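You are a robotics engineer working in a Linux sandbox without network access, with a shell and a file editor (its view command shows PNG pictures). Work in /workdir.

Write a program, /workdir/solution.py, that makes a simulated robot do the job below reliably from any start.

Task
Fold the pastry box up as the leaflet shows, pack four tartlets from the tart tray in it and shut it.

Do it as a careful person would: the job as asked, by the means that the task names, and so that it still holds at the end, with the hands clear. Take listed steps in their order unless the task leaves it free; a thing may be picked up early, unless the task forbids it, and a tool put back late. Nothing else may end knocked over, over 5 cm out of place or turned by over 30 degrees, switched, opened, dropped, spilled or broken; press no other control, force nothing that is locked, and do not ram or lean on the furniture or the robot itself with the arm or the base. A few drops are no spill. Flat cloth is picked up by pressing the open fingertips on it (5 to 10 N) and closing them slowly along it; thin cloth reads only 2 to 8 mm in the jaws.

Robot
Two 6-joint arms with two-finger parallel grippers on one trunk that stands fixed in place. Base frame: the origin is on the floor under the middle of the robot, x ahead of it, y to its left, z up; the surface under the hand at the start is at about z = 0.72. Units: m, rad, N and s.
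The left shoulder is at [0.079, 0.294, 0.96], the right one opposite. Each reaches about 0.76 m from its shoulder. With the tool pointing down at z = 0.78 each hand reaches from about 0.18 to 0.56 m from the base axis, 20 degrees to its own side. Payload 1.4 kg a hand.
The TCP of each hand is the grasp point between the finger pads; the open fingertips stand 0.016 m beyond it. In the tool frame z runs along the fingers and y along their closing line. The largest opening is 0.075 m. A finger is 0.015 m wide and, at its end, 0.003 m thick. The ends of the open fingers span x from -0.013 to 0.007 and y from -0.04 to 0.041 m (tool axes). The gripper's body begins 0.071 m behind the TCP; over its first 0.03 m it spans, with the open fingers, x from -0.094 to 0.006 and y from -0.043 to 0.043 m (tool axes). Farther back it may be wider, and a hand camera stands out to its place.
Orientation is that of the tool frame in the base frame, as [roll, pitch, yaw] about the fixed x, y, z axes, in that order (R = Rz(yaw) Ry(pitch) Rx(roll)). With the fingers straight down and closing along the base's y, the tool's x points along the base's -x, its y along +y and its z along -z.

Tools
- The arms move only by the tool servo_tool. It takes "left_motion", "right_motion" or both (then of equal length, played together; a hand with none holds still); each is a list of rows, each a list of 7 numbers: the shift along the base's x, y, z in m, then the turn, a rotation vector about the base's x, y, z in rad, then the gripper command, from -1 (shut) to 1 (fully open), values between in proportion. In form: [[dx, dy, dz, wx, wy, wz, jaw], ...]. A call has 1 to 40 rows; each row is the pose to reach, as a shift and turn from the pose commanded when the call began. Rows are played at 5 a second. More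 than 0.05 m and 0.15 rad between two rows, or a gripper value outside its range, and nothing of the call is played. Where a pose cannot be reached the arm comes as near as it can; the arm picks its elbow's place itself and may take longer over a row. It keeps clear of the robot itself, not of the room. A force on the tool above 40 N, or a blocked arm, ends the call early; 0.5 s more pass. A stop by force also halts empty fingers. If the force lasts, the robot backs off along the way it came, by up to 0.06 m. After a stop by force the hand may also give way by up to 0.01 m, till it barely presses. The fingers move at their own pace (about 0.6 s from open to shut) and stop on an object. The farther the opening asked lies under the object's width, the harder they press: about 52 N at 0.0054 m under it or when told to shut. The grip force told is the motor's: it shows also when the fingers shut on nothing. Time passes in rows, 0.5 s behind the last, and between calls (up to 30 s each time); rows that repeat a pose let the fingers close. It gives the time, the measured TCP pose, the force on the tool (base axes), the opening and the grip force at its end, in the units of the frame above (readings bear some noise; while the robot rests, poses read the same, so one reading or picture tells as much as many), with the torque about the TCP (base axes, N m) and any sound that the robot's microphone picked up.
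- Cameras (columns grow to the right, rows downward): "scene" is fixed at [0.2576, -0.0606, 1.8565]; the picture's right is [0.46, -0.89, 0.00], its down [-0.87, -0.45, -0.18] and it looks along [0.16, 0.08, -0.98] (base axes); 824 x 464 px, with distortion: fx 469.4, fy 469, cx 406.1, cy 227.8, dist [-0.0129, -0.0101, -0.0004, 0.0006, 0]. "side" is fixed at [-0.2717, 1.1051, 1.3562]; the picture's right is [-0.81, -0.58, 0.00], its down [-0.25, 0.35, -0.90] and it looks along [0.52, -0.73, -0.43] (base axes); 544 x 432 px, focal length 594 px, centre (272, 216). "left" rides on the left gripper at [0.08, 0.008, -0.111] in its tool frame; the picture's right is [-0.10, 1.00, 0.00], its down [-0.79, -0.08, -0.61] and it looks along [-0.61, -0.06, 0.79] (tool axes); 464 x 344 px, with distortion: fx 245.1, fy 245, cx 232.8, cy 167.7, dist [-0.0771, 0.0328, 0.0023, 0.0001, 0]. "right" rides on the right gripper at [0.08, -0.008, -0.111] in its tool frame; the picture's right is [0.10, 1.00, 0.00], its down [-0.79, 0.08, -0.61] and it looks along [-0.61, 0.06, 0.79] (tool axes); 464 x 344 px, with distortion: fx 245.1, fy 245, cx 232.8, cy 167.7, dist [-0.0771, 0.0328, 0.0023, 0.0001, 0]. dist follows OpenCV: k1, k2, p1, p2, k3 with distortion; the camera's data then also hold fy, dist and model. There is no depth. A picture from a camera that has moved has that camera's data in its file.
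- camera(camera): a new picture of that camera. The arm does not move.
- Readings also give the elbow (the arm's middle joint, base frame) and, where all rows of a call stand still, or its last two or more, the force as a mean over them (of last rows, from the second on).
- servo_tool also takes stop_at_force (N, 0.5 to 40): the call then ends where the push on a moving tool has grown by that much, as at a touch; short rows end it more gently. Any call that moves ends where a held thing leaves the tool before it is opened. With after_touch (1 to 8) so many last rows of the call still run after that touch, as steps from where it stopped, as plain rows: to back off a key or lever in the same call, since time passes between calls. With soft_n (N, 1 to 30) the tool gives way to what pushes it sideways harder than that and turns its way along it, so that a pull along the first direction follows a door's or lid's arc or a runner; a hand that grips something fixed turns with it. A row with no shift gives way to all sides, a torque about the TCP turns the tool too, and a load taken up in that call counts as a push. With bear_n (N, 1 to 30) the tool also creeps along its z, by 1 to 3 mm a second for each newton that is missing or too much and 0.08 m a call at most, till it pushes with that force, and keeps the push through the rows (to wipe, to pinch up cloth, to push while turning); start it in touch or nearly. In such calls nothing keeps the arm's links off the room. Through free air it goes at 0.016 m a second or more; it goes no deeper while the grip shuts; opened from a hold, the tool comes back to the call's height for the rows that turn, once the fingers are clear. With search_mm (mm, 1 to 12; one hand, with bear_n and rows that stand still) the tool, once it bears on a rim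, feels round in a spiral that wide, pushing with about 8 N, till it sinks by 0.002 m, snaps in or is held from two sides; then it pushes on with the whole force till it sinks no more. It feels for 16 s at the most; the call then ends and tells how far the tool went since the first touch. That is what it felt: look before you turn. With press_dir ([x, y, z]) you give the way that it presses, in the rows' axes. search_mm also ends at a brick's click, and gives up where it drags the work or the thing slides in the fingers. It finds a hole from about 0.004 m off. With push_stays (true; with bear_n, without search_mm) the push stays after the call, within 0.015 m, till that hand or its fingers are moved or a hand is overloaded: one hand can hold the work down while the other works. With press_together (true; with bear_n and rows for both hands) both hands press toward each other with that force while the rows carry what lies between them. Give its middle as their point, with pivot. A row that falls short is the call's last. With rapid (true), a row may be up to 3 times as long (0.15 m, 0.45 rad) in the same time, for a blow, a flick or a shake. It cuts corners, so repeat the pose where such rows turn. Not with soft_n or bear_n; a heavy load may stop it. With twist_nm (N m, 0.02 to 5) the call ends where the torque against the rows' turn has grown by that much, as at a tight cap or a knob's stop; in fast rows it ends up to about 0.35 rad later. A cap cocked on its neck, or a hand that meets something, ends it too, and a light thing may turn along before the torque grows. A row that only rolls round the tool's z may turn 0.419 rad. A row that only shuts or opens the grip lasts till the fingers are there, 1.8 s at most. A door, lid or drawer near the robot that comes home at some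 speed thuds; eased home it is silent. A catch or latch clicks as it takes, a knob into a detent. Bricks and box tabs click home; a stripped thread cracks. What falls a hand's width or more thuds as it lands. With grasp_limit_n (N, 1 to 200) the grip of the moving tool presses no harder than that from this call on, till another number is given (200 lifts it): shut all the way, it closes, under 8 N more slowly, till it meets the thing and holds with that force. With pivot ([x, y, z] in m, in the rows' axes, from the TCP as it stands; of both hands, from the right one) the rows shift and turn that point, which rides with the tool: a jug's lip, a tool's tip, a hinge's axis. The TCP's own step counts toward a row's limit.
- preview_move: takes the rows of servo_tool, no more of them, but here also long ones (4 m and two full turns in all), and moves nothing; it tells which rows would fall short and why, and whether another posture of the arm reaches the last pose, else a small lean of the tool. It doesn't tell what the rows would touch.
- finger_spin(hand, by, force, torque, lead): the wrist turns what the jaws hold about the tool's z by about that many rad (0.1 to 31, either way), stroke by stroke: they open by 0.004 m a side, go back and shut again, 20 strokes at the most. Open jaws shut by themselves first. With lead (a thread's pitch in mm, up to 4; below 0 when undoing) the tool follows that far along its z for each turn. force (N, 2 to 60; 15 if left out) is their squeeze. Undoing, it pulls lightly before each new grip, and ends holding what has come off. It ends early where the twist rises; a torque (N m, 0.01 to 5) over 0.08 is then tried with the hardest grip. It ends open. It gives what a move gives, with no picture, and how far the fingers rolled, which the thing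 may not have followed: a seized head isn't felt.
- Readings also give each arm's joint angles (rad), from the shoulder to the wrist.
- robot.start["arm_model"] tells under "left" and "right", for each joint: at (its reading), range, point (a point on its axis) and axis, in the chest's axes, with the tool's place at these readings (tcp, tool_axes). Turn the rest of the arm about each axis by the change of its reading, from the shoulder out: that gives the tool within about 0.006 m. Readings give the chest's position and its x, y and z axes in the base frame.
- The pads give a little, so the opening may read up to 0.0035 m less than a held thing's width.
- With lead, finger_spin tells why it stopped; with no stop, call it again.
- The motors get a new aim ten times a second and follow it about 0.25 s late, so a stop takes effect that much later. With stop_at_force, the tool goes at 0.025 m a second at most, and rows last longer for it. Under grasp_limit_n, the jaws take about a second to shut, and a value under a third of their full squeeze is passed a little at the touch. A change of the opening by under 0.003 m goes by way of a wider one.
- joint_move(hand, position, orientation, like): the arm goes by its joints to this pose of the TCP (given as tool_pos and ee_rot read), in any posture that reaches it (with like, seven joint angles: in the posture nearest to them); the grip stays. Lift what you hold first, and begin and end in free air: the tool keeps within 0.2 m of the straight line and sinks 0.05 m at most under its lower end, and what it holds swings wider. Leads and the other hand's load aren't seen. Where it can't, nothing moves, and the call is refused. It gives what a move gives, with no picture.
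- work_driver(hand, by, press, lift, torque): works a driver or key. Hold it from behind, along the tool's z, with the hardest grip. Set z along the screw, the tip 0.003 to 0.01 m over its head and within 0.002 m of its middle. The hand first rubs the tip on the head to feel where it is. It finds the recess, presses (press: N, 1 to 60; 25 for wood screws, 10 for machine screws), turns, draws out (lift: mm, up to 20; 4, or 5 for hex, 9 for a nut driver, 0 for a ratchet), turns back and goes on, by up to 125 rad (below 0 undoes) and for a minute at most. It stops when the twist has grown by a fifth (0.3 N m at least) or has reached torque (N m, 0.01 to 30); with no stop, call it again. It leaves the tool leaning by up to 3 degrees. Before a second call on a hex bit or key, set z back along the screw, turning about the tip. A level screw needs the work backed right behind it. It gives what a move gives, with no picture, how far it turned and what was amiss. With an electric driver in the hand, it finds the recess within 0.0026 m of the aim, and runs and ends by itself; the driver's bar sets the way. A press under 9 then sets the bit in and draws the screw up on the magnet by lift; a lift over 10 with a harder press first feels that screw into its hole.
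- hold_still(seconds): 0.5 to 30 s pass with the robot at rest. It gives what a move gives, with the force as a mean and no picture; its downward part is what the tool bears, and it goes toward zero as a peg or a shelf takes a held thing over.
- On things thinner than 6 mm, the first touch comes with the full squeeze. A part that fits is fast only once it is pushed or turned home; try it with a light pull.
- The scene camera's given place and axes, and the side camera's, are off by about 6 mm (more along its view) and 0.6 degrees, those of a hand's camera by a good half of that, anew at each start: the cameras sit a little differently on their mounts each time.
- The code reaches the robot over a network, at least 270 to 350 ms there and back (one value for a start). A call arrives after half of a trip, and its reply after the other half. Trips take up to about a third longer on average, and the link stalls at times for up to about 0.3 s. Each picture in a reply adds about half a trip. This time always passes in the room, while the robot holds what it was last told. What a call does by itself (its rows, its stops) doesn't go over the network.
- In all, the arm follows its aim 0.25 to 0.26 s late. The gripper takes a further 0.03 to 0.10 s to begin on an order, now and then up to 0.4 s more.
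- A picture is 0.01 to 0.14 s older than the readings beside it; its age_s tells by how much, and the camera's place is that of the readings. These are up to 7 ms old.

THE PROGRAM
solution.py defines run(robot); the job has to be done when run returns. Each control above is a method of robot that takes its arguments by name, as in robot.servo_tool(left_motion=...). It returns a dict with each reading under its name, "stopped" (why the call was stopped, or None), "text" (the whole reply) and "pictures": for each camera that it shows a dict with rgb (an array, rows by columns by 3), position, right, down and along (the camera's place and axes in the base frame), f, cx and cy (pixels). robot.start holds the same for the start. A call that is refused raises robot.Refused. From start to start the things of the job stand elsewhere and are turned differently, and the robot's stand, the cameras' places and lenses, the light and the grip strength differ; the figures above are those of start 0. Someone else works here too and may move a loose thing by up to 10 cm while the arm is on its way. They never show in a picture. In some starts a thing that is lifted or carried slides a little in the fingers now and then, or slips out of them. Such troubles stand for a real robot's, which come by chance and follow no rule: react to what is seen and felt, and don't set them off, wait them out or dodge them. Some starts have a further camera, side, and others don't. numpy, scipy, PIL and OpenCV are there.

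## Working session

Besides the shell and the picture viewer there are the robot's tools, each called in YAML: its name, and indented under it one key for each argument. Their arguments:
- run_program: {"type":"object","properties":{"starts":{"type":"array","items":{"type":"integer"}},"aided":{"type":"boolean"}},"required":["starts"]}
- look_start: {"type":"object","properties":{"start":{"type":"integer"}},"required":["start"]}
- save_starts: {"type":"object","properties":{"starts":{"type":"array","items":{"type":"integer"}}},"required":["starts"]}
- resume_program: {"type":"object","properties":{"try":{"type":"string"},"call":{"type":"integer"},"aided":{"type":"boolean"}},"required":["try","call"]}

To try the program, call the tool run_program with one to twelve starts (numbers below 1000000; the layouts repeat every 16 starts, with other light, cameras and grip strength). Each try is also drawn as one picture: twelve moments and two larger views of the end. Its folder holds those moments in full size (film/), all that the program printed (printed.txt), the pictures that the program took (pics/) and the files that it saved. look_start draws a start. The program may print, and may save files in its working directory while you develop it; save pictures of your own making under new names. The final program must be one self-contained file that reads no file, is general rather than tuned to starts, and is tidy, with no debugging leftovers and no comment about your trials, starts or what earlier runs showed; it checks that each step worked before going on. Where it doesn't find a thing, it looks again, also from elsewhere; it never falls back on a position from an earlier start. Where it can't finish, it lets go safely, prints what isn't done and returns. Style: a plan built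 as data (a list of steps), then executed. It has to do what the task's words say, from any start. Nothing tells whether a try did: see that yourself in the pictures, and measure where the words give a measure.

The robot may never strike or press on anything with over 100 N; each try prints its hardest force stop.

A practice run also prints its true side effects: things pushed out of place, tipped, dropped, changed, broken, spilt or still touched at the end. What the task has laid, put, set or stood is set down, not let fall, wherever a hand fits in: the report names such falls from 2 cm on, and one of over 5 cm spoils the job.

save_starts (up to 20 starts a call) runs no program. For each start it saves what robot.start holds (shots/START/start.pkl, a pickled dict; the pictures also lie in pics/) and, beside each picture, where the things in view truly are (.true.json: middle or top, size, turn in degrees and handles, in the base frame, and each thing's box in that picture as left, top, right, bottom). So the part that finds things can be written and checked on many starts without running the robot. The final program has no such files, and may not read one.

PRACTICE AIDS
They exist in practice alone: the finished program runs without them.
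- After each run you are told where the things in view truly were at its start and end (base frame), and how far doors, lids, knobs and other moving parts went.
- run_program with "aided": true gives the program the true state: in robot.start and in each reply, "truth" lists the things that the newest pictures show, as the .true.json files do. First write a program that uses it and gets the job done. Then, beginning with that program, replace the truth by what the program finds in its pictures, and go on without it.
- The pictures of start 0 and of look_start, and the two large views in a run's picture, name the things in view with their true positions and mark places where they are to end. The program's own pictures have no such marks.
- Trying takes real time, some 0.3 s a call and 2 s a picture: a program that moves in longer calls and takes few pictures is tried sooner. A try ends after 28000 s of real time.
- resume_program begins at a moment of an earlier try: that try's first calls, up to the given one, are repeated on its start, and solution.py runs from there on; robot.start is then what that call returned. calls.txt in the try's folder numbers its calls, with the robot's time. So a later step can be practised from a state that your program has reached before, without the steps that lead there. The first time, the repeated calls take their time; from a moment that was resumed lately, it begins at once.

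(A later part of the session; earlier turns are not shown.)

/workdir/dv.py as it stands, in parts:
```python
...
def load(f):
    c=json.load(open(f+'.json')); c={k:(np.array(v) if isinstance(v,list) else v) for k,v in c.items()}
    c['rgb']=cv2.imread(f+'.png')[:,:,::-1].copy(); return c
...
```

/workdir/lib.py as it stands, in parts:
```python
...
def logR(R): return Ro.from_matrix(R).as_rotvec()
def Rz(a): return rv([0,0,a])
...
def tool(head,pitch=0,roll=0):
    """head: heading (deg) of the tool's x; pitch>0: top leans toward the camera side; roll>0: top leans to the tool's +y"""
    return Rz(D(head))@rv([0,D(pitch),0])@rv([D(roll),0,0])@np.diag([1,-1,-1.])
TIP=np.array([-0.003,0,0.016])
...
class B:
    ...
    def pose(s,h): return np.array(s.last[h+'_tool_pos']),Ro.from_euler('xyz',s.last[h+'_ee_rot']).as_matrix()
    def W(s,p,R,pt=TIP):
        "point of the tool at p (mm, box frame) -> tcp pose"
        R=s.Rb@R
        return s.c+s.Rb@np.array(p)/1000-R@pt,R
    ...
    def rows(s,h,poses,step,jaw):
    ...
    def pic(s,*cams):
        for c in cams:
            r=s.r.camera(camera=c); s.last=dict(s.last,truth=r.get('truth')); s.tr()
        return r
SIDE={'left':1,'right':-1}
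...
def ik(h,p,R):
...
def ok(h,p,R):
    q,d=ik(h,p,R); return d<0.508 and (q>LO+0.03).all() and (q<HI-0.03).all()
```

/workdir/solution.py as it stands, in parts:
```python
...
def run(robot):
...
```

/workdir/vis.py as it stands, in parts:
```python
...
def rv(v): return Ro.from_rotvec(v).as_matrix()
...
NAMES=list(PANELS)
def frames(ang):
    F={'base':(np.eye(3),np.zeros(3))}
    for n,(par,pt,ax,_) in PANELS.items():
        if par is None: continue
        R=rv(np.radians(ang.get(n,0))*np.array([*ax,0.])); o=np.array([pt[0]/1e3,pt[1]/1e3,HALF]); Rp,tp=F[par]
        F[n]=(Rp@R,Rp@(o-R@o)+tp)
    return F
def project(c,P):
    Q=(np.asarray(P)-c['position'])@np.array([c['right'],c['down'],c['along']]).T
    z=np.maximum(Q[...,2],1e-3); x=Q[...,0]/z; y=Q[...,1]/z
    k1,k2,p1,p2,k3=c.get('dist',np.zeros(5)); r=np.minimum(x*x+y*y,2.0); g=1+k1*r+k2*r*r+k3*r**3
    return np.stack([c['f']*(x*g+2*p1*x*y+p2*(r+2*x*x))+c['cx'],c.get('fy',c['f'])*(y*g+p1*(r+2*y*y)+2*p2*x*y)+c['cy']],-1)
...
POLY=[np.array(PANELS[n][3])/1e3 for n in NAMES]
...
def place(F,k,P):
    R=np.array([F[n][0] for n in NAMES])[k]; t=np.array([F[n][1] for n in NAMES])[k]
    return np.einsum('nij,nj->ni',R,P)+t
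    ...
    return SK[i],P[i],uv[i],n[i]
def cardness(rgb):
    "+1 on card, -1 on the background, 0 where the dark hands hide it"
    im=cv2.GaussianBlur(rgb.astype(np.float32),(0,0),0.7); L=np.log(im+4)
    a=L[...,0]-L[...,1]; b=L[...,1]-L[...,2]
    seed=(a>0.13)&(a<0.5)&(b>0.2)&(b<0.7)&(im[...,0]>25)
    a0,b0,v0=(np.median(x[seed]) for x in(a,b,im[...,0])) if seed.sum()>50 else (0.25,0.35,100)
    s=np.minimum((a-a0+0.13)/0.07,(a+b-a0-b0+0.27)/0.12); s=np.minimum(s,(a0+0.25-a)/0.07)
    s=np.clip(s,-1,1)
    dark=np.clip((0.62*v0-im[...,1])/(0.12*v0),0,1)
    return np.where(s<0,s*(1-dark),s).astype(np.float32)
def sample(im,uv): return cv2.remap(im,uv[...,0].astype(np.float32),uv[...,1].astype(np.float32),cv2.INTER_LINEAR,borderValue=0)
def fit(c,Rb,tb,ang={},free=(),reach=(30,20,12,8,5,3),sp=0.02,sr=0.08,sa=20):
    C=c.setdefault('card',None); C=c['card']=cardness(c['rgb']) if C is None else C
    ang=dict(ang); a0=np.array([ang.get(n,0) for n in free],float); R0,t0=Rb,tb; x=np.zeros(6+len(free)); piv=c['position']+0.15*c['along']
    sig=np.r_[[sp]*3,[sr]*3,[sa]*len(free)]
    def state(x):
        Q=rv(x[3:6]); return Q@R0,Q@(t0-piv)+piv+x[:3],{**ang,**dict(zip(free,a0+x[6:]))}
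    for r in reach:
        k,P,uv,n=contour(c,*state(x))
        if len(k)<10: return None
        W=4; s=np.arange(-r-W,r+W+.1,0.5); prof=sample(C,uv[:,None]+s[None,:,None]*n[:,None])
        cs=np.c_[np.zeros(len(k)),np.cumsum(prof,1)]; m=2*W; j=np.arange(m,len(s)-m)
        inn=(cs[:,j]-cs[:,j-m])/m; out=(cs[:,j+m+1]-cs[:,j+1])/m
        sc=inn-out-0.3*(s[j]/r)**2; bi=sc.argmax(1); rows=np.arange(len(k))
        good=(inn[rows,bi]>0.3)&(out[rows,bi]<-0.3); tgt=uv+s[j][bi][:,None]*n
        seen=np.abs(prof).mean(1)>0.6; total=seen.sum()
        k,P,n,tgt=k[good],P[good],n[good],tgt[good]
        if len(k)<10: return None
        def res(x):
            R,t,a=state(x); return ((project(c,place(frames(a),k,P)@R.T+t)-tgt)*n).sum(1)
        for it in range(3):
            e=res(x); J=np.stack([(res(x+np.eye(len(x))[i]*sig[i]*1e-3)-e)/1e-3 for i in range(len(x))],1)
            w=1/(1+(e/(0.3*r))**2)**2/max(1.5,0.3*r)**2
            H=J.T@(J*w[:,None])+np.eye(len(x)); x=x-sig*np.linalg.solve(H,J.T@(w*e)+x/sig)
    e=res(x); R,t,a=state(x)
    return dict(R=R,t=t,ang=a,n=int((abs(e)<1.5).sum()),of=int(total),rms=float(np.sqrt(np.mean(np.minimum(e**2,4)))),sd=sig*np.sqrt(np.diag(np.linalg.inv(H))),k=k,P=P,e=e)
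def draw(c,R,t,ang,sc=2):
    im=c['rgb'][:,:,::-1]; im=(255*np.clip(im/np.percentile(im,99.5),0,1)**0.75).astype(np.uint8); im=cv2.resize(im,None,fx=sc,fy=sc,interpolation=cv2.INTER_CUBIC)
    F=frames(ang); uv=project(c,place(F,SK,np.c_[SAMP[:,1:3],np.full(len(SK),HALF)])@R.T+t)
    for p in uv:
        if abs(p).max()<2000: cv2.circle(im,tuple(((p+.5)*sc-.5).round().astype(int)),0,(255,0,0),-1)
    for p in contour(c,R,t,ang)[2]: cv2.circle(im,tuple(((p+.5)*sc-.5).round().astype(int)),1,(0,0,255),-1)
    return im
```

run_program:
  starts: [7,11]
  aided: true

```text
start 7: the program ran to its end; ended at 67 s after 44 calls; force stops 0; side effects: none; picture: runs/006_start7/film.png
truly, at the start (base frame, m): pastry box middle [0.352, -0.018, 0.721], turned -15.0 degrees; tartlet middle [0.374, -0.299, 0.733], turned 121.0 degrees; pastry box inside top [0.352, -0.016, 0.723], turned -15.0 degrees; tartlet middle [0.521, -0.337, 0.733], turned 75.0 degrees; tartlet middle [0.299, -0.287, 0.733], turned 144.0 degrees; tartlet middle [0.446, -0.326, 0.733], turned 98.0 degrees; pastry box left side middle [0.255, 0.008, 0.721], turned to 0.0 degrees (shut 90.0, open 0.0); pastry box left front ear middle [0.227, -0.094, 0.721], turned to 0.0 degrees (shut 90.0, open 0.0); tart tray middle [0.41, -0.312, 0.724], turned 75.0 degrees; pastry box front wall middle [0.324, -0.12, 0.721], turned to -0.0 degrees (shut 90.0, open 0.0); hopper lid middle [0.36, -0.507, 0.736], turned -90.0 degrees; pastry box wall top middle [0.318, -0.141, 0.721], turned to 0.0 degrees (shut 90.0, open 0.0); pastry box inner wall middle [0.313, -0.161, 0.721], turned to 0.0 degrees (shut 90.0, open 0.0); pastry box left back ear middle [0.283, 0.109, 0.721], turned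 to 0.0 degrees (shut 90.0, open 0.0); pastry box back wall middle [0.379, 0.084, 0.721], turned to -0.0 degrees (shut 90.0, open 0.0); pastry box right side middle [0.448, -0.044, 0.721], turned to 0.0 degrees (shut 90.0, open 0.0)
truly, at the end (base frame, m): pastry box middle [0.352, -0.018, 0.721], turned -15.0 degrees; tartlet middle [0.374, -0.299, 0.733], turned 121.0 degrees; pastry box inside top [0.352, -0.016, 0.723], turned -15.0 degrees; tartlet middle [0.521, -0.337, 0.733], turned 75.0 degrees; tartlet middle [0.299, -0.287, 0.733], turned 144.0 degrees; tartlet middle [0.446, -0.326, 0.733], turned 98.0 degrees; pastry box right side middle [0.448, -0.044, 0.721], turned to 0.0 degrees (shut 90.0, open 0.0); pastry box left side middle [0.255, 0.008, 0.721], turned to 0.0 degrees (shut 90.0, open 0.0); pastry box front wall middle [0.324, -0.12, 0.721], turned to -0.0 degrees (shut 90.0, open 0.0); pastry box back wall middle [0.379, 0.084, 0.721], turned to -0.0 degrees (shut 90.0, open 0.0); pastry box wall top middle [0.318, -0.141, 0.721], turned to 0.0 degrees (shut 90.0, open 0.0); pastry box right front ear middle [0.42, -0.146, 0.721], turned to 0.0 degrees (shut 90.0, open 0.0); pastry box left front ear middle [0.227, -0.094, 0.721], turned to 0.0 degrees (shut 90.0, open 0.0); pastry box right back ear middle [0.475, 0.057, 0.721], turned to 0.0 degrees (shut 90.0, open 0.0); pastry box inner wall middle [0.313, -0.161, 0.721], turned to 0.0 degrees (shut 90.0, open 0.0); pastry box left back ear middle [0.283, 0.109, 0.721], turned to 0.0 degrees (shut 90.0, open 0.0)
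truly, parts that move: pastry box left side turns from 90 (shut) to 0 (open) degrees: 0 at the start, 0 to 0 on the way, 0 at the end; pastry box left front ear turns from 90 (shut) to 0 (open) degrees: 0 at the start, 0 to 0 on the way, 0 at the end; pastry box front wall turns from 90 (shut) to 0 (open) degrees: -0 at the start, -0 to -0 on the way, -0 at the end; pastry box wall top turns from 90 (shut) to 0 (open) degrees: 0 at the start, 0 to 0 on the way, 0 at the end; pastry box inner wall turns from 90 (shut) to 0 (open) degrees: 0 at the start, 0 to 0 on the way, 0 at the end; pastry box left back ear turns from 90 (shut) to 0 (open) degrees: 0 at the start, 0 to 0 on the way, 0 at the end; pastry box back wall turns from 90 (shut) to 0 (open) degrees: -0 at the start, -0 to -0 on the way, -0 at the end; pastry box right side turns from 90 (shut) to 0 (open) degrees: 0 at the start, 0 to 0 on the way, 0 at the end
1s  r tip [  51.9 -380.4  213.2] err [ 0.4  1.2 -0.8] [-0.   0.1  0.1] F [3.1 0.2 0.9] w74.9 | box [0. 0. 1.] -15.0 0   
skip [70, -60, 40]
41s  l tip [-155.5  391.3  215.2] err [-0.   0.1  1.2] [ 0.4 -0.2  0.3] F [-1.  -1.7 -2.1] w0.0 | box [0. 0. 1.] -15.0 0

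start 11: the program ran to its end; ended at 62 s after 42 calls; force stops 0; side effects: none; picture: runs/006_start11/film.png
truly, at the start (base frame, m): pastry box middle [0.33, 0.072, 0.721], turned 11.0 degrees; tartlet middle [0.473, -0.216, 0.733], turned 132.0 degrees; pastry box inside top [0.329, 0.074, 0.723], turned 11.0 degrees; tartlet middle [0.423, -0.273, 0.733], turned 155.0 degrees; tartlet middle [0.31, -0.375, 0.733], turned -159.0 degrees; tartlet middle [0.361, -0.318, 0.733], turned 178.0 degrees; pastry box left front ear middle [0.251, -0.051, 0.721], turned to 0.0 degrees (shut 90.0, open 0.0); tart tray middle [0.392, -0.296, 0.724], turned 132.0 degrees; pastry box left side middle [0.231, 0.053, 0.721], turned to 0.0 degrees (shut 90.0, open 0.0); pastry box front wall middle [0.349, -0.031, 0.721], turned to -0.0 degrees (shut 90.0, open 0.0); pastry box wall top middle [0.353, -0.053, 0.721], turned to 0.0 degrees (shut 90.0, open 0.0); pastry box inner wall middle [0.357, -0.074, 0.721], turned to 0.0 degrees (shut 90.0, open 0.0); hopper lid middle [0.36, -0.507, 0.736], turned -90.0 degrees; pastry box left back ear middle [0.212, 0.156, 0.721], turned to 0.0 degrees (shut 90.0, open 0.0); pastry box right front ear middle [0.447, -0.014, 0.721], turned to 0.0 degrees (shut 90.0, open 0.0); pastry box right side middle [0.428, 0.091, 0.721], turned to 0.0 degrees (shut 90.0, open 0.0)
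truly, at the end (base frame, m): pastry box middle [0.33, 0.072, 0.721], turned 11.0 degrees; tartlet middle [0.473, -0.216, 0.733], turned 132.0 degrees; pastry box inside top [0.329, 0.074, 0.723], turned 11.0 degrees; tartlet middle [0.423, -0.273, 0.733], turned 155.0 degrees; tartlet middle [0.31, -0.375, 0.733], turned -159.0 degrees; tartlet middle [0.361, -0.318, 0.733], turned 178.0 degrees; pastry box left side middle [0.231, 0.053, 0.721], turned to 0.0 degrees (shut 90.0, open 0.0); pastry box back wall middle [0.31, 0.175, 0.721], turned to -0.0 degrees (shut 90.0, open 0.0); pastry box right side middle [0.428, 0.091, 0.721], turned to 0.0 degrees (shut 90.0, open 0.0); pastry box front wall middle [0.349, -0.031, 0.721], turned to -0.0 degrees (shut 90.0, open 0.0); pastry box left back ear middle [0.212, 0.156, 0.721], turned to 0.0 degrees (shut 90.0, open 0.0); pastry box wall top middle [0.353, -0.053, 0.721], turned to 0.0 degrees (shut 90.0, open 0.0); pastry box right back ear middle [0.408, 0.193, 0.721], turned to 0.0 degrees (shut 90.0, open 0.0); pastry box left front ear middle [0.251, -0.051, 0.721], turned to 0.0 degrees (shut 90.0, open 0.0); pastry box right front ear middle [0.447, -0.014, 0.721], turned to 0.0 degrees (shut 90.0, open 0.0); pastry box inner wall middle [0.357, -0.074, 0.721], turned to 0.0 degrees (shut 90.0, open 0.0)
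truly, parts that move: pastry box left front ear turns from 90 (shut) to 0 (open) degrees: 0 at the start, 0 to 0 on the way, 0 at the end; pastry box left side turns from 90 (shut) to 0 (open) degrees: 0 at the start, 0 to 0 on the way, 0 at the end; pastry box front wall turns from 90 (shut) to 0 (open) degrees: -0 at the start, -0 to -0 on the way, -0 at the end; pastry box wall top turns from 90 (shut) to 0 (open) degrees: 0 at the start, 0 to 0 on the way, 0 at the end; pastry box inner wall turns from 90 (shut) to 0 (open) degrees: 0 at the start, 0 to 0 on the way, 0 at the end; pastry box left back ear turns from 90 (shut) to 0 (open) degrees: 0 at the start, 0 to 0 on the way, 0 at the end; pastry box right front ear turns from 90 (shut) to 0 (open) degrees: 0 at the start, 0 to 0 on the way, 0 at the end; pastry box right side turns from 90 (shut) to 0 (open) degrees: 0 at the start, 0 to 0 on the way, 0 at the end
1s  r tip [-112.5 -458.9  213. ] err [ 3.9 -0.7 -1. ] [-0.4 -0.3  0. ] F [ 1.8 -0.5  1.4] w75.0 | box [0. 0. 1.] 11.0 0   
skip [70, -60, 40]
38s  l tip [ 36.2 328.4 215.8] err [0.  1.2 1.8] [ 0.3 -0.4 -0.1] F [-3.1 -1.  -1.4] w0.1 | box [0. 0. 1.] 11.0 0   
skip [70, -60, 40]
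```

```bash
cd /workdir; cat > t_cal.py <<'E'
import pickle,time,sys
from lib import *
import vis,cv2
for run in('006_start7','006_start11'):
  ims=[]
  for h,(p,R),q,c,cb,Rb in pickle.load(open(f'runs/{run}/cal.pkl','rb')):
    t0=time.time(); f=vis.fit(c,Rb,cb)
    if f is None: print('fail'); continue
    tip=p+R@TIP; true=Rb@(f['R'].T@(tip-f['t']))+cb; dR=Rb@f['R'].T
    print(h[0],np.array(q)[[0,1,3,4,5,6]].round(2),'n',f['n'],f['of'],'%.2f'%f['rms'],'tip err',((true-tip)*1000).round(1),'rot',np.degrees(logR(dR)).round(1),'in tool',np.degrees(R.T@logR(dR)).round(1),'%.1fs'%(time.time()-t0))
    ims.append(vis.draw(c,f['R'],f['t'],{},1))
  if run.endswith('7'): cv2.imwrite('v/a.png',np.vstack([np.hstack(ims[i:i+3]) for i in (0,3,6)]))
E
python3 t_cal.py
```

```text
l [0.83 0.86 0.97 1.31 1.57 0.04] n 160 165 0.65 tip err [ 2.   8.2 -1.2] rot [-1.5 -0.9  2. ] in tool [ 0.4 -1.7 -2. ] 0.1s
l [0.83 0.93 1.19 1.01 1.57 0.04] n 125 138 0.67 tip err [ 1.   6.2 -2. ] rot [-1.  -1.3  2.2] in tool [-0.2 -1.6 -2.2] 0.1s
fail
fail
fail
l [0.66 0.74 1.32 1.08 1.58 0.4 ] n 146 153 0.54 tip err [ 2.1  4.6 -0.8] rot [-0.3 -0.7  2.5] in tool [ 0.1 -0.7 -2.5] 0.1s
l [0.61 0.61 1.53 1.01 1.58 1.39] n 172 173 0.41 tip err [-3.   3.7  1.9] rot [-0.  -0.9  2.2] in tool [ 0.6 -0.6 -2.2] 0.1s
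l [0.25 0.52 1.67 0.96 1.58 1.04] n 135 138 0.41 tip err [-0.8  2.8  1.7] rot [ 0.3 -0.6  2.8] in tool [ 0.2 -0.6 -2.8] 0.1s
l [0.34 0.59 1.56 0.99 1.57 0.08] n 144 144 0.28 tip err [2.9 4.2 1.2] rot [-0.2 -0.4  3. ] in tool [ 0.  -0.4 -3. ] 0.1s
l [ 0.46  0.47  1.75  0.93  1.57 -1.37] n 187 193 0.48 tip err [ 4.2  4.3 -1. ] rot [-1.6  0.2  2.8] in tool [-0.3 -1.6 -2.8] 0.1s
l [0.58 0.61 1.83 0.19 1.73 0.28] n 104 105 0.35 tip err [-1.8  7.8 -0.6] rot [-1.6 -2.2  2.4] in tool [-0.4 -2.5 -2.6] 0.1s
l [0.82 0.85 0.98 1.3  1.57 0.04] n 153 167 0.64 tip err [ 3.3  9.1 -1.1] rot [-1.4 -0.9  2.3] in tool [ 0.4 -1.6 -2.3] 0.1s
r [0.72 0.71 1.23 1.19 1.57 0.46] n 218 227 0.49 tip err [ 4.4  1.7 -1.2] rot [-1.6 -1.4  3.3] in tool [ 1.9 -0.9 -3.4] 0.1s
r [0.64 0.66 1.72 0.77 1.57 0.38] n 119 129 0.66 tip err [ 6.2 -0.6 -2.6] rot [-1.3 -1.   3.6] in tool [ 1.5 -0.6 -3.6] 0.1s
r [ 0.71  0.52  1.77  0.85  1.57 -0.59] n 178 184 0.50 tip err [6.5 3.9 0.6] rot [-1.2 -0.6  3.3] in tool [ 0.9  1.  -3.3] 0.1s
r [ 0.71  0.43  1.92  0.43  1.33 -0.56] n 180 179 0.32 tip err [3.6 2.6 0.3] rot [-1.6 -2.   3. ] in tool [ 0.9  1.  -3.7] 0.1s
r [ 0.73  0.67  1.84  0.44  1.86 -0.61] n 85 88 0.54 tip err [3.8 4.7 3.1] rot [-2.2 -1.5  2.9] in tool [ 2.1  0.6 -3.3] 0.1s
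r [ 0.51  1.07  1.07  1.25  1.34 -0.83] n 143 145 0.39 tip err [ 6.5  6.9 -3.7] rot [-0.1 -1.1  3.8] in tool [ 1.1  1.1 -3.6] 0.1s
r [0.59 0.51 1.69 0.94 1.57 0.85] n 121 133 0.69 tip err [ 5.3 -3.3 -0.7] rot [-1.4 -1.   3.3] in tool [ 1.1 -1.3 -3.3] 0.1s
r [0.57 0.4  1.86 0.89 1.57 1.7 ] n 103 118 0.71 tip err [ 4.1 -1.   1. ] rot [-2.1  0.3  2.7] in tool [ 1.1 -1.8 -2.7] 0.1s
r [0.72 0.7  1.24 1.19 1.57 0.46] n 220 229 0.50 tip err [ 5.7  0.4 -0.6] rot [-1.6 -1.3  3.1] in tool [ 1.8 -0.8 -3.2] 0.1s
l [0.66 0.5  1.56 1.08 1.57 0.33] n 163 173 0.59 tip err [-0.6  7.1 -0.8] rot [1.1 1.7 0.9] in tool [-0.5  2.  -0.9] 0.1s
l [0.66 0.64 1.72 0.78 1.57 0.33] n 123 142 0.73 tip err [-0.1  7.7 -0.4] rot [1.2 1.7 0.8] in tool [-0.6  2.  -0.8] 0.1s
l [ 0.87  0.8   1.26  1.07  1.57 -0.5 ] n 125 125 0.54 tip err [ 2.7 14.4 -1.3] rot [1.7 1.6 1.3] in tool [ 1.2  2.  -1.3] 0.1s
l [ 0.77  0.48  1.85  0.46  1.32 -0.56] n 121 121 0.55 tip err [-0.1 15.  -6. ] rot [1.2 2.1 0.9] in tool [ 1.3  1.6 -1.5] 0.1s
l [ 0.83  0.82  1.56  0.57  1.86 -0.58] n 62 68 0.69 tip err [ 3.7 14.5 -5.7] rot [0.3 2.  0.5] in tool [ 1.9  0.8 -0.3] 0.1s
l [0.5  0.36 1.9  0.88 1.58 0.68] n 148 157 0.52 tip err [ 1.3  4.4 -0.2] rot [0.6 2.5 0.9] in tool [-1.1  2.3 -0.9] 0.1s
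l [0.44 0.23 2.08 0.83 1.57 1.68] n 121 171 0.42 tip err [-0.1  3.9 -1.7] rot [0.9 1.9 0.7] in tool [-2.1 -0.3 -0.7] 0.1s
l [-0.02  0.04  2.3   0.8   1.58  1.22] n 107 138 0.43 tip err [-3.9 -0.2  0.5] rot [-1.6  1.2  0.1] in tool [-0.6  1.9 -0.1] 0.1s
l [0.08 0.12 2.2  0.81 1.57 0.27] n 146 149 0.29 tip err [ 0.8 -0.7  1.1] rot [-0.8  3.1  1.3] in tool [ 0.1  3.2 -1.4] 0.1s
l [ 0.29  0.05  2.29  0.81  1.57 -1.08] n 144 185 0.31 tip err [-1.6  3.4 -2.2] rot [-0.5  2.7  1.2] in tool [ 2.7  0.1 -1.2] 0.1s
l [0.42 0.31 2.33 0.07 1.86 0.55] n 104 106 0.38 tip err [-3.3  4.3 -7. ] rot [0.9 0.3 0.8] in tool [-1.2  0.1 -0.3] 0.1s
l [0.67 0.49 1.59 1.06 1.57 0.34] n 158 171 0.59 tip err [ 1.1  9.4 -0.7] rot [0.9 1.9 0.9] in tool [-0.2  2.  -0.9] 0.1s
r [0.92 1.12 0.51 1.54 1.57 0.21] n 184 226 0.43 tip err [ 3.2 22.   1.5] rot [ 4.5 -3.9 -3.8] in tool [-1.  -5.9  3.8] 0.1s
r [0.83 0.9  1.27 0.98 1.57 0.12] n 143 156 0.65 tip err [ -9.2   1.7 -13.5] rot [ 0.5 -0.9 -3.6] in tool [ 0.2 -1.   3.6] 0.1s
r [ 0.87  0.73  1.42  1.    1.57 -0.88] n 147 169 0.46 tip err [-6.7 10.4 -6.6] rot [ 2.  -2.  -3.7] in tool [ 2.3 -1.6  3.7] 0.1s
r [ 0.88  0.65  1.56  0.65  1.24 -0.84] n 128 189 0.36 tip err [-7.4 11.4 -1.6] rot [ 1.6 -0.2 -3. ] in tool [ 1.8 -1.5  2.5] 0.1s
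r [ 0.9   0.84  1.51  0.52  1.8  -0.89] n 49 82 0.27 tip err [-4.4 11.2 -5.5] rot [ 2.9 -1.  -3.4] in tool [ 1.6 -1.4  4.1] 0.1s
r [0.79 0.79 1.22 1.13 1.58 0.59] n 119 136 0.74 tip err [ -2.3   8.2 -13.1] rot [ 2.7 -4.5 -3. ] in tool [-1.8 -4.9  3. ] 0.1s
r [0.75 0.67 1.43 1.05 1.57 1.42] n 121 129 0.62 tip err [ 5.  12.4 -4.2] rot [-0.1 -1.4 -4.4] in tool [-0.8 -1.1  4.4] 0.1s
r [0.92 1.06 0.59 1.48 1.57 0.21] n 186 231 0.52 tip err [ -1.7  12.3 -11.3] rot [ 2.3 -2.  -3.6] in tool [-0.4 -3.1  3.6] 0.1s
```

View /workdir/v/a.png

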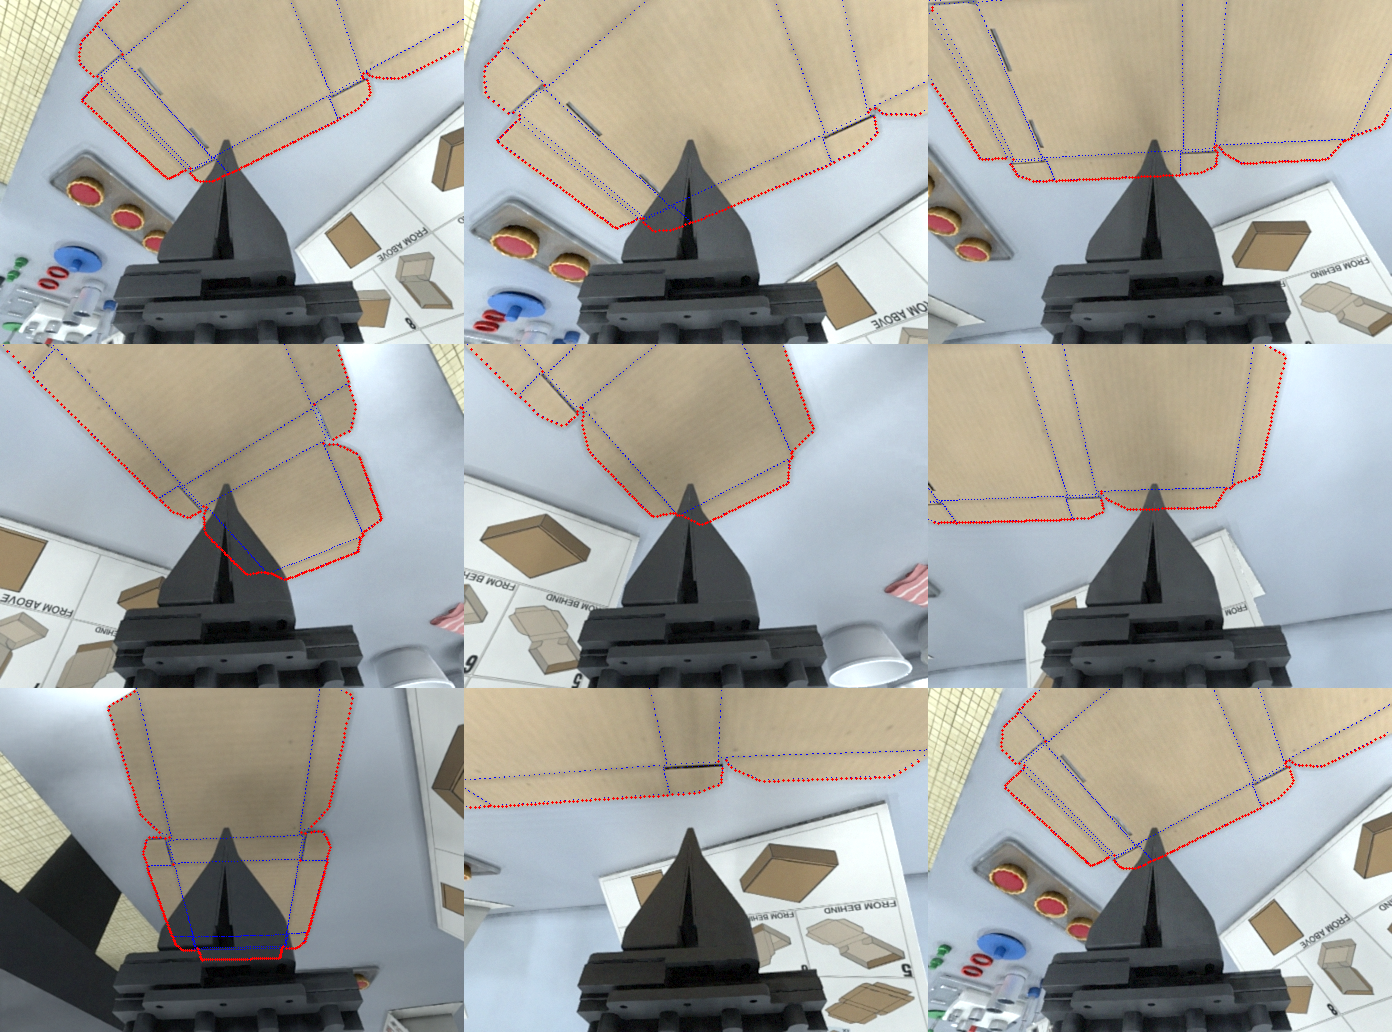

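```bash
cd /workdir; cat > t2.py <<'E'
import pickle,time,sys
from lib import *
import vis,cv2
ims=[]
for run,idx in(('006_start7',(2,3,4)),('006_start11',(12,16,17))):
  L=pickle.load(open(f'runs/{run}/cal.pkl','rb'))
  for i in idx:
    h,(p,R),q,c,cb,Rb=L[i]
    a=vis.draw(c,Rb,cb,{},1); C=vis.cardness(c['rgb']); ims.append(np.vstack([a,cv2.cvtColor(((C+1)*127).astype(np.uint8),8)]))
M=np.hstack(ims); cv2.imwrite('v/a.png',cv2.resize(M,None,fx=.55,fy=.55,interpolation=cv2.INTER_AREA))
E
python3 t2.py
```

```text
(no output)
```

View /workdir/v/a.png

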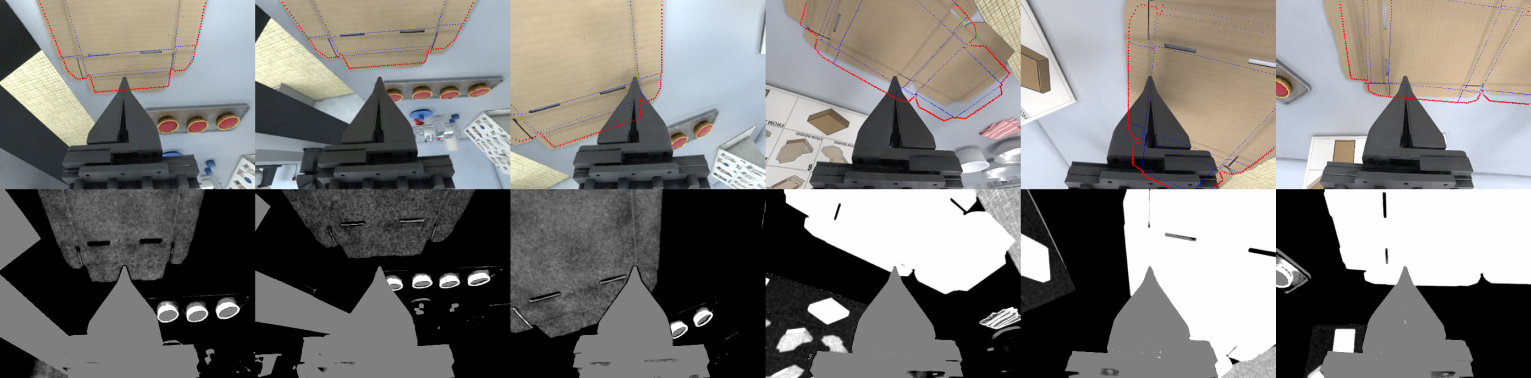

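```bash
cd /workdir; python3 - <<'E'
s=open('vis.py').read()
a=s.index('def cardness'); b=s.index('def sample')
s=s[:a]+'''GRID=np.array([(k,*(0.25*np.mean(P,0)+0.75*((1-u)*p+u*q)*v+0.75*(1-v)*np.mean(P,0))) for k,P in enumerate(POLY) for p,q in zip(P,np.roll(P,-1,0)) for u in (0,.25,.5,.75) for v in ((.3,.55,.8,1) if NAMES[k] in('base','LID') else (1,))])
def cardness(c,R,t,ang):
    "+1 on card, -1 on the background, 0 where the dark hands hide it"
    im=cv2.GaussianBlur(c['rgb'].astype(np.float32),(0,0),0.7); L=np.log(im+4)
    a=L[...,0]-L[...,1]; b=L[...,1]-L[...,2]; h,w=a.shape
    uv=project(c,place(frames(ang),GRID[:,0].astype(int),np.c_[GRID[:,1:],0*GRID[:,0]])@R.T+t).round().astype(int)
    u,v=uv[(uv>=0).all(1)&(uv<[w,h]).all(1)].T
    seed=(a[v,u]+b[v,u]>0.25)&(a[v,u]>0.04)&(im[v,u,0]>25); u,v=u[seed],v[seed]
    if len(u)<5: return np.zeros((h,w),np.float32)
    a0,b0,v0=np.median(a[v,u]),np.median(b[v,u]),np.median(im[v,u,1])
    s=np.minimum((a-a0+0.09)/0.05,(a+b-a0-b0+0.24)/0.12); s=np.minimum(s,(a0+0.25-a)/0.07)
    s=np.clip(s,-1,1); c['col']=(a0,b0,v0)
    dark=np.clip((0.72*v0-im[...,1])/(0.12*v0),0,1)
    return np.where(s<0,s*(1-dark),s).astype(np.float32)
'''+s[b:]
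s=s.replace("C=c.setdefault('card',None); C=c['card']=cardness(c['rgb']) if C is None else C","C=cardness(c,Rb,tb,ang)")
s=s.replace("k=k,P=P,e=e)","k=k,P=P,e=e,nrm=n,tgt=tgt)")
open('vis.py','w').write(s)
E
cat > t_cal.py <<'E'
import pickle,time,sys
from lib import *
import vis,cv2
from scipy.optimize import least_squares
def fk(h,q):
    az,q2,q4,q5,q6,q7=q
    R=Rz(az); p=np.array([0.06,0.3*SIDE[h],0.96])+R@[0.02,0,0]; O=[p-R@[0.02,0,0],p]; A=[np.array([0,0,1.])]+[R[:,1]]*3
    R=R@rv([0,q2,0]); p=p+R@[0,0,0.264]; O.append(p)
    R=R@rv([0,q4-np.pi/2,0]); p=p+R@[0.245,0,0.06]; O.append(p)
    R=R@rv([0,q5-np.pi/2,0]); p=p+R@[0,0,-0.074]; O+=[p,p]; A.append(R[:,0])
    R=R@rv([q6-np.pi/2,0,0])@np.diag([-1,1,-1.]); A.append(R[:,2]); R=R@Rz(q7)
    return p+R@[0.044,0,0.1663],R,np.array(O),np.array(A)
if __name__=='__main__':
 for run in('006_start7','006_start11'):
  obs=[]
  for h,(p,R),q,c,cb,Rb in pickle.load(open(f'runs/{run}/cal.pkl','rb')):
    f=vis.fit(c,Rb,cb); f=vis.fit(c,f['R'],f['t'])
    obs.append((h,p,R,c,f,ik(h,p,R)[0]))
  print(np.round([o[3]['col'] for o in obs][::3],2).ravel())
  def tool_true(h,p,R,q,x,mode):
    x=x[3:][(h=='right')*18:][:18]
    p0,R0,O,A=fk(h,q); dq=x[:6].copy()
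    r=np.linalg.norm((O[4]-O[0])[:2])
    if mode>=1: dq[1]+=x[12]*(np.sin(q[1])*0.6+ r/0.4*0.4); dq[2]+=x[13]*np.linalg.norm((O[4]-O[2])[:2])/0.25; 
    if mode>=2: dq[0]+=x[14]*(q[0]); dq[3]+=x[15]*(q[3]-1); dq[5]+=x[16]*q[5];dq[4]+=x[17]*(q[4]-1.57)
    p1,R1,_,_=fk(h,q+dq)
    return p1+(p-p0),R1@R0.T@R,x[6:9]/3,x[9:12]
  def res(x,mode,split=False):
    out=[]
    for h,p,R,c,f,q in obs:
        p1,R1,dc,dr=tool_true(h,p,R,q,x,mode)
        Q=R1@rv(dr)@R.T
        c2=dict(c,position=p1+R1@(R.T@(c['position']-p)+dc),right=Q@c['right'],down=Q@c['down'],along=Q@c['along'])
        X=vis.place(vis.frames({}),f['k'],f['P'])@(Rz(x[2])@Rb).T+cb+[x[0],x[1],0]
        out.append(((vis.project(c2,X)-f['tgt'])*f['nrm']).sum(1)[abs(f['e'])<1.5][::2])
    if split: return out
    sig=np.r_[[.0005,.0005,.005],np.tile([.04]*6+[.009]*3+[.006]*3+[.03]*6,2)]
    return np.r_[np.concatenate(out),3*x/sig]
  for mode in (0,1,2):
    r=least_squares(res,np.zeros(39),args=(mode,),loss='soft_l1',x_scale=.01,max_nfev=12)
    print(mode,np.array([np.sqrt(np.mean(e**2)) for e in res(r.x,mode,True)]).round(1))
    for k in(0,1): x=r.x[3+18*k:21+18*k]; print('    ',np.degrees(x[:6]).round(1),(x[6:9]*333).round(1),np.degrees(x[9:12]).round(1),np.degrees(x[12:]).round(1))
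E
python3 t_cal.py
```

```text
[ 0.1   0.22 60.62  0.1   0.21 53.59  0.1   0.22 60.02  0.1   0.22 62.11  0.11  0.23 72.27  0.11  0.23 84.01  0.11  0.24 72.31]
0 [1.  1.4 1.3 1.5 1.2 0.6 1.  0.7 1.1 0.6 1.3 0.8 0.8 0.7 0.5 1.1 1.1 1.6 0.6 0.7 0.9]
     [ 0.9  0.4  0.  -0.2 -1.  -2. ] [ 2.8  0.7 -0.3] [-0.7 -0.7 -0. ] [-0. -0. -0.  0. -0.  0.]
     [ 0.9  0.6 -0.1 -0.2 -1.8 -2.7] [-4.  -2.2 -1.4] [-0.3 -0.1 -0. ] [0. 0. 0. 0. 0. 0.]
1 [0.9 0.9 0.7 0.9 1.1 0.6 0.7 0.6 1.1 0.9 0.5 0.7 0.6 0.9 0.5 0.7 1.  1.2 0.6 0.7 0.9]
     [ 0.7 -2.3  0.4 -1.4 -0.6 -1.9] [3.1 3.1 0.6] [-0.2 -0.8 -0. ] [ 1.6  1.8 -0.  -0.   0.   0. ]
     [ 1.   0.4 -0.5 -0.7 -1.6 -2.7] [-4.7 -0.6 -1.6] [0.  0.1 0. ] [-0.2  1.   0.   0.   0.   0. ]
2 [0.9 1.  0.7 1.  1.  0.6 0.7 0.6 1.1 0.9 0.5 0.7 0.6 0.7 0.5 0.5 0.6 0.9 0.5 0.6 0.9]
     [ 0.7 -1.9  0.2 -1.3 -0.6 -1.9] [2.9 3.1 0.6] [-0.2 -0.8 -0. ] [ 1.4  1.6 -0.2 -0.1 -0.   0.1]
     [ 0.5  0.8 -1.5 -0.2 -1.5 -3.1] [-3.9 -0.3 -1.4] [ 0.1 -0.   0.1] [-0.1  1.2  0.5 -0.4  0.2  0.7]
[ 0.17  0.26 56.38  0.17  0.25 62.06  0.17  0.26 63.99  0.16  0.25 59.38  0.15  0.22 59.7   0.15  0.21 68.81  0.15  0.22 64.42]
0 [ 0.7  1.   1.   1.5  0.7  0.7  0.6  0.6  0.7  0.9  0.8  0.8 13.1 11.6  1.5  1.   1.4  1.   1.4  2.8]
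     [ 3.5  0.2  0.8  1.9 -0.9 -0.4] [ 2.9 -1.2 -1.3] [ 0.  -0.4  0. ] [ 0. -0.  0.  0.  0.  0.]
     [ 3.3 -1.4  2.5 -4.8 -2.   3.8] [0.3 0.8 5.2] [-0.2 -0.3  0.2] [0. 0. 0. 0. 0. 0.]
1 [ 0.7  1.   0.8  1.   1.   0.6  0.5  0.5  0.7  0.8  0.5  0.9 13.8  7.6  4.2  1.3  3.   1.3  2.4  2.7]
     [ 2.5 -0.1  0.2  1.3 -0.8 -0.3] [ 3.4 -0.7 -2.3] [ 0.1 -0.5  0. ] [ 0.2  1.3  0.  -0.   0.  -0. ]
     [ 3.9 -7.8 14.5 -7.5 -3.   3.3] [3.9 1.2 8.9] [-0.9 -0.3  2.1] [ 3.6 -7.1  0.   0.   0.   0. ]
2 [ 0.8  1.1  0.8  0.9  0.6  0.6  0.6  0.7  0.9  0.8  0.7  0.9 13.   5.6  4.1  1.   5.4  1.7  1.7  3.5]
     [ 3.7 -0.2 -0.6  1.6 -0.8 -0.3] [ 2.8 -1.1 -0.4] [ 0.  -0.4  0. ] [ 0.3  1.6 -0.5 -0.4 -0.1 -0.1]
     [ 0.6 -7.9  8.1 -1.2 -2.1  3.1] [ 5.8  0.2 31.8] [-0.1 -0.4  0. ] [ 4.8 -7.6  2.9 -4.1 -0.1 -0.6]
```

```bash
cd /workdir; cat > t2.py <<'E'
import pickle,time,sys
from lib import *
import vis,cv2
ims=[]
L=pickle.load(open(f'runs/006_start11/cal.pkl','rb'))
for i in (12,13,19):
    h,(p,R),q,c,cb,Rb=L[i]
    f=vis.fit(c,Rb,cb); f=vis.fit(c,f['R'],f['t']); print(f['n'],f['of'],f['rms'],f['sd'],c['age_s'])
    ims.append(vis.draw(c,f['R'],f['t'],{},1))
cv2.imwrite('v/a.png',np.hstack(ims))
E
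python3 t2.py
```

```text
189 218 0.42615507271343445 [0.0015 0.0008 0.0005 0.003  0.0064 0.0019] 0.043
144 157 0.6436470815431766 [0.0006 0.0006 0.0008 0.0032 0.0076 0.0023] 0.051
183 214 0.5371187853948884 [0.0015 0.0007 0.0006 0.0029 0.0063 0.0022] 0.052
```

View /workdir/v/a.png

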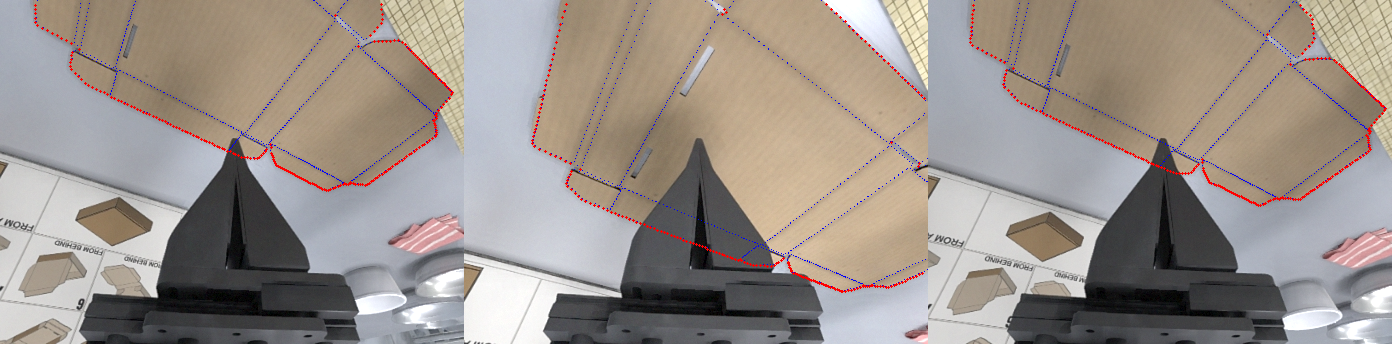

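```bash
cd /workdir; cat > solution.py <<'E'
import sys,pickle; sys.path.insert(0,'/workdir')
from lib import *
import vis
def run(robot):
    b=B(robot); W=b.W
    def meas(h,say):
        c=b.pic(h)['pictures'][h]; p,R=b.pose(h)
        f=vis.fit(c,b.Rb,b.c); f=vis.fit(c,f['R'],f['t'])
        tip=p+R@TIP; true=b.Rb@(f['R'].T@(tip-f['t']))+b.c; dR=b.Rb@f['R'].T
        print(h[0],say,np.array(b.last[h+'_joint angles'])[[0,1,3,4,5,6]].round(2),((true-tip)*1000).round(1),np.degrees(logR(dR)).round(1))
    def mv(h,*P): b.last=robot.servo_tool(**{h+'_motion':b.rows(h,P,0.03,-1)})
    mv('left',(np.array([.3,.4,.95]),tool(180)))
    for p,R in(([0,-60,80],tool(210)),([0,0,120],tool(215,20))):
        P=W(p,R); mv('right',P); meas('right','first'); robot.hold_still(seconds=2); meas('right','again')
        for d in ([.04,.04,0],[-.04,-.04,0],[-.04,.04,0],[.04,-.04,0],[0,0,.04],[0,0,-.04]):
            if not ok('right',P[0]+d,P[1]): continue
            mv('right',(P[0]+d,P[1]),P); meas('right',d)
        for d in ([.3,0,0],[-.3,0,0],[0,.3,0],[0,-.3,0]):
            if not ok('right',P[0],rv(d)@P[1]): continue
            mv('right',(P[0],rv(d)@P[1]),P); meas('right',('rot',d))
E
```

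```text
(no output)
```

run_program:
  starts: [11]
  aided: true

```text
start 11: the program ran to its end; ended at 65 s after 49 calls; force stops 0; side effects: none; picture: runs/007_start11/film.png
truly, at the start (base frame, m): pastry box middle [0.33, 0.072, 0.721], turned 11.0 degrees; tartlet middle [0.473, -0.216, 0.733], turned 132.0 degrees; pastry box inside top [0.329, 0.074, 0.723], turned 11.0 degrees; tartlet middle [0.423, -0.273, 0.733], turned 155.0 degrees; tartlet middle [0.31, -0.375, 0.733], turned -159.0 degrees; tartlet middle [0.361, -0.318, 0.733], turned 178.0 degrees; pastry box left front ear middle [0.251, -0.051, 0.721], turned to 0.0 degrees (shut 90.0, open 0.0); tart tray middle [0.392, -0.296, 0.724], turned 132.0 degrees; pastry box left side middle [0.231, 0.053, 0.721], turned to 0.0 degrees (shut 90.0, open 0.0); pastry box front wall middle [0.349, -0.031, 0.721], turned to -0.0 degrees (shut 90.0, open 0.0); pastry box wall top middle [0.353, -0.053, 0.721], turned to 0.0 degrees (shut 90.0, open 0.0); pastry box inner wall middle [0.357, -0.074, 0.721], turned to 0.0 degrees (shut 90.0, open 0.0); hopper lid middle [0.36, -0.507, 0.736], turned -90.0 degrees; pastry box left back ear middle [0.212, 0.156, 0.721], turned to 0.0 degrees (shut 90.0, open 0.0); pastry box right front ear middle [0.447, -0.014, 0.721], turned to 0.0 degrees (shut 90.0, open 0.0); pastry box right side middle [0.428, 0.091, 0.721], turned to 0.0 degrees (shut 90.0, open 0.0)
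truly, at the end (base frame, m): pastry box middle [0.33, 0.072, 0.721], turned 11.0 degrees; tartlet middle [0.473, -0.216, 0.733], turned 132.0 degrees; pastry box inside top [0.329, 0.074, 0.723], turned 11.0 degrees; tartlet middle [0.423, -0.273, 0.733], turned 155.0 degrees; tartlet middle [0.31, -0.375, 0.733], turned -159.0 degrees; tartlet middle [0.361, -0.318, 0.733], turned 178.0 degrees; pastry box left side middle [0.231, 0.053, 0.721], turned to 0.0 degrees (shut 90.0, open 0.0); pastry box back wall middle [0.31, 0.175, 0.721], turned to -0.0 degrees (shut 90.0, open 0.0); pastry box front wall middle [0.349, -0.031, 0.721], turned to -0.0 degrees (shut 90.0, open 0.0); pastry box right side middle [0.428, 0.091, 0.721], turned to 0.0 degrees (shut 90.0, open 0.0); pastry box left back ear middle [0.212, 0.156, 0.721], turned to 0.0 degrees (shut 90.0, open 0.0); pastry box wall top middle [0.353, -0.053, 0.721], turned to 0.0 degrees (shut 90.0, open 0.0); pastry box left front ear middle [0.251, -0.051, 0.721], turned to 0.0 degrees (shut 90.0, open 0.0); pastry box right back ear middle [0.408, 0.193, 0.721], turned to 0.0 degrees (shut 90.0, open 0.0); pastry box inner wall middle [0.357, -0.074, 0.721], turned to 0.0 degrees (shut 90.0, open 0.0); pastry box right front ear middle [0.447, -0.014, 0.721], turned to 0.0 degrees (shut 90.0, open 0.0)
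truly, parts that move: pastry box left front ear turns from 90 (shut) to 0 (open) degrees: 0 at the start, 0 to 0 on the way, 0 at the end; pastry box left side turns from 90 (shut) to 0 (open) degrees: 0 at the start, 0 to 0 on the way, 0 at the end; pastry box front wall turns from 90 (shut) to 0 (open) degrees: -0 at the start, -0 to -0 on the way, -0 at the end; pastry box wall top turns from 90 (shut) to 0 (open) degrees: 0 at the start, 0 to 0 on the way, 0 at the end; pastry box inner wall turns from 90 (shut) to 0 (open) degrees: 0 at the start, 0 to 0 on the way, 0 at the end; pastry box left back ear turns from 90 (shut) to 0 (open) degrees: 0 at the start, 0 to 0 on the way, 0 at the end; pastry box right front ear turns from 90 (shut) to 0 (open) degrees: 0 at the start, 0 to 0 on the way, 0 at the end; pastry box right side turns from 90 (shut) to 0 (open) degrees: 0 at the start, 0 to 0 on the way, 0 at the end
r first [0.83 0.86 1.25 1.02 1.57 0.12] [-0.9 10.  -7.8] [ 2.2 -2.4 -3.6]
r again [0.83 0.86 1.25 1.02 1.57 0.12] [-0.9  9.9 -7.8] [ 2.2 -2.3 -3.6]
r [0.04, 0.04, 0] [0.83 0.88 1.27 1.01 1.57 0.11] [-1.9 10.  -8.4] [ 2.  -2.4 -3.5]
r [-0.04, -0.04, 0] [0.83 0.85 1.26 1.02 1.57 0.11] [-2.1 10.5 -8.2] [ 2.2 -2.3 -3.5]
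r [-0.04, 0.04, 0] [0.83 0.87 1.25 1.03 1.57 0.11] [-1.9 10.  -8.3] [ 2.1 -2.4 -3.6]
r [0.04, -0.04, 0] [0.83 0.87 1.24 1.03 1.57 0.11] [-2.1 10.3 -8. ] [ 2.1 -2.4 -3.5]
r [0, 0, 0.04] [0.83 0.85 1.26 1.02 1.57 0.11] [-1.6 10.2 -7.5] [ 2.2 -2.3 -3.5]
r [0, 0, -0.04] [0.82 0.87 1.26 1.02 1.57 0.11] [-1.9 10.4 -8.3] [ 2.2 -2.5 -3.5]
r ('rot', [0.3, 0, 0]) [0.82 0.86 1.26 1.03 1.57 0.1 ] [-1.1  9.7 -8. ] [ 2.2 -2.3 -3.6]
r ('rot', [-0.3, 0, 0]) [0.83 0.88 1.24 1.03 1.58 0.12] [-2.4 10.8 -8.3] [ 2.1 -2.4 -3.4]
r ('rot', [0, 0.3, 0]) [0.82 0.87 1.25 1.02 1.56 0.11] [-1.3  9.4 -8.3] [ 2.1 -2.2 -3.6]
r ('rot', [0, -0.3, 0]) [0.83 0.86 1.26 1.03 1.58 0.12] [-2.  10.8 -7.9] [ 2.2 -2.4 -3.4]
r first [0.95 0.62 1.52 0.66 1.62 0.14] [-2.4 12.8 -3.2] [ 3.2 -1.  -3.3]
r again [0.95 0.62 1.52 0.66 1.62 0.14] [-2.3 12.9 -3.1] [ 3.3 -1.  -3.3]
r [0.04, 0.04, 0] [0.95 0.62 1.52 0.66 1.62 0.14] [-1.7 12.5 -2.7] [ 3.2 -1.  -3.4]
r [-0.04, -0.04, 0] [0.95 0.6  1.54 0.65 1.62 0.14] [-3.9 13.9 -2.3] [ 3.3 -1.  -3.1]
r [-0.04, 0.04, 0] [0.95 0.63 1.51 0.67 1.63 0.14] [-3.2 13.4 -3.1] [ 3.2 -1.1 -3.2]
r [0.04, -0.04, 0] [0.95 0.61 1.52 0.65 1.62 0.14] [-2.7 13.1 -2.6] [ 3.3 -0.9 -3.2]
r [0, 0, 0.04] [0.96 0.6  1.52 0.66 1.62 0.14] [-2.1 13.  -2. ] [ 3.3 -0.9 -3.2]
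r [0, 0, -0.04] [0.95 0.62 1.52 0.66 1.62 0.14] [-3.7 13.8 -3. ] [ 3.2 -1.  -3.1]
r ('rot', [0.3, 0, 0]) [0.95 0.6  1.53 0.66 1.63 0.14] [-2.  12.9 -2.5] [ 3.3 -1.  -3.3]
r ('rot', [-0.3, 0, 0]) [0.95 0.62 1.52 0.66 1.62 0.14] [-3.4 13.6 -2.9] [ 3.3 -1.  -3.2]
r ('rot', [0, 0.3, 0]) [0.95 0.62 1.52 0.66 1.62 0.13] [-2.2 12.7 -2.9] [ 3.2 -1.  -3.4]
r ('rot', [0, -0.3, 0]) [0.95 0.61 1.53 0.65 1.62 0.14] [-3.4 13.7 -2.5] [ 3.3 -1.  -3.1]
```

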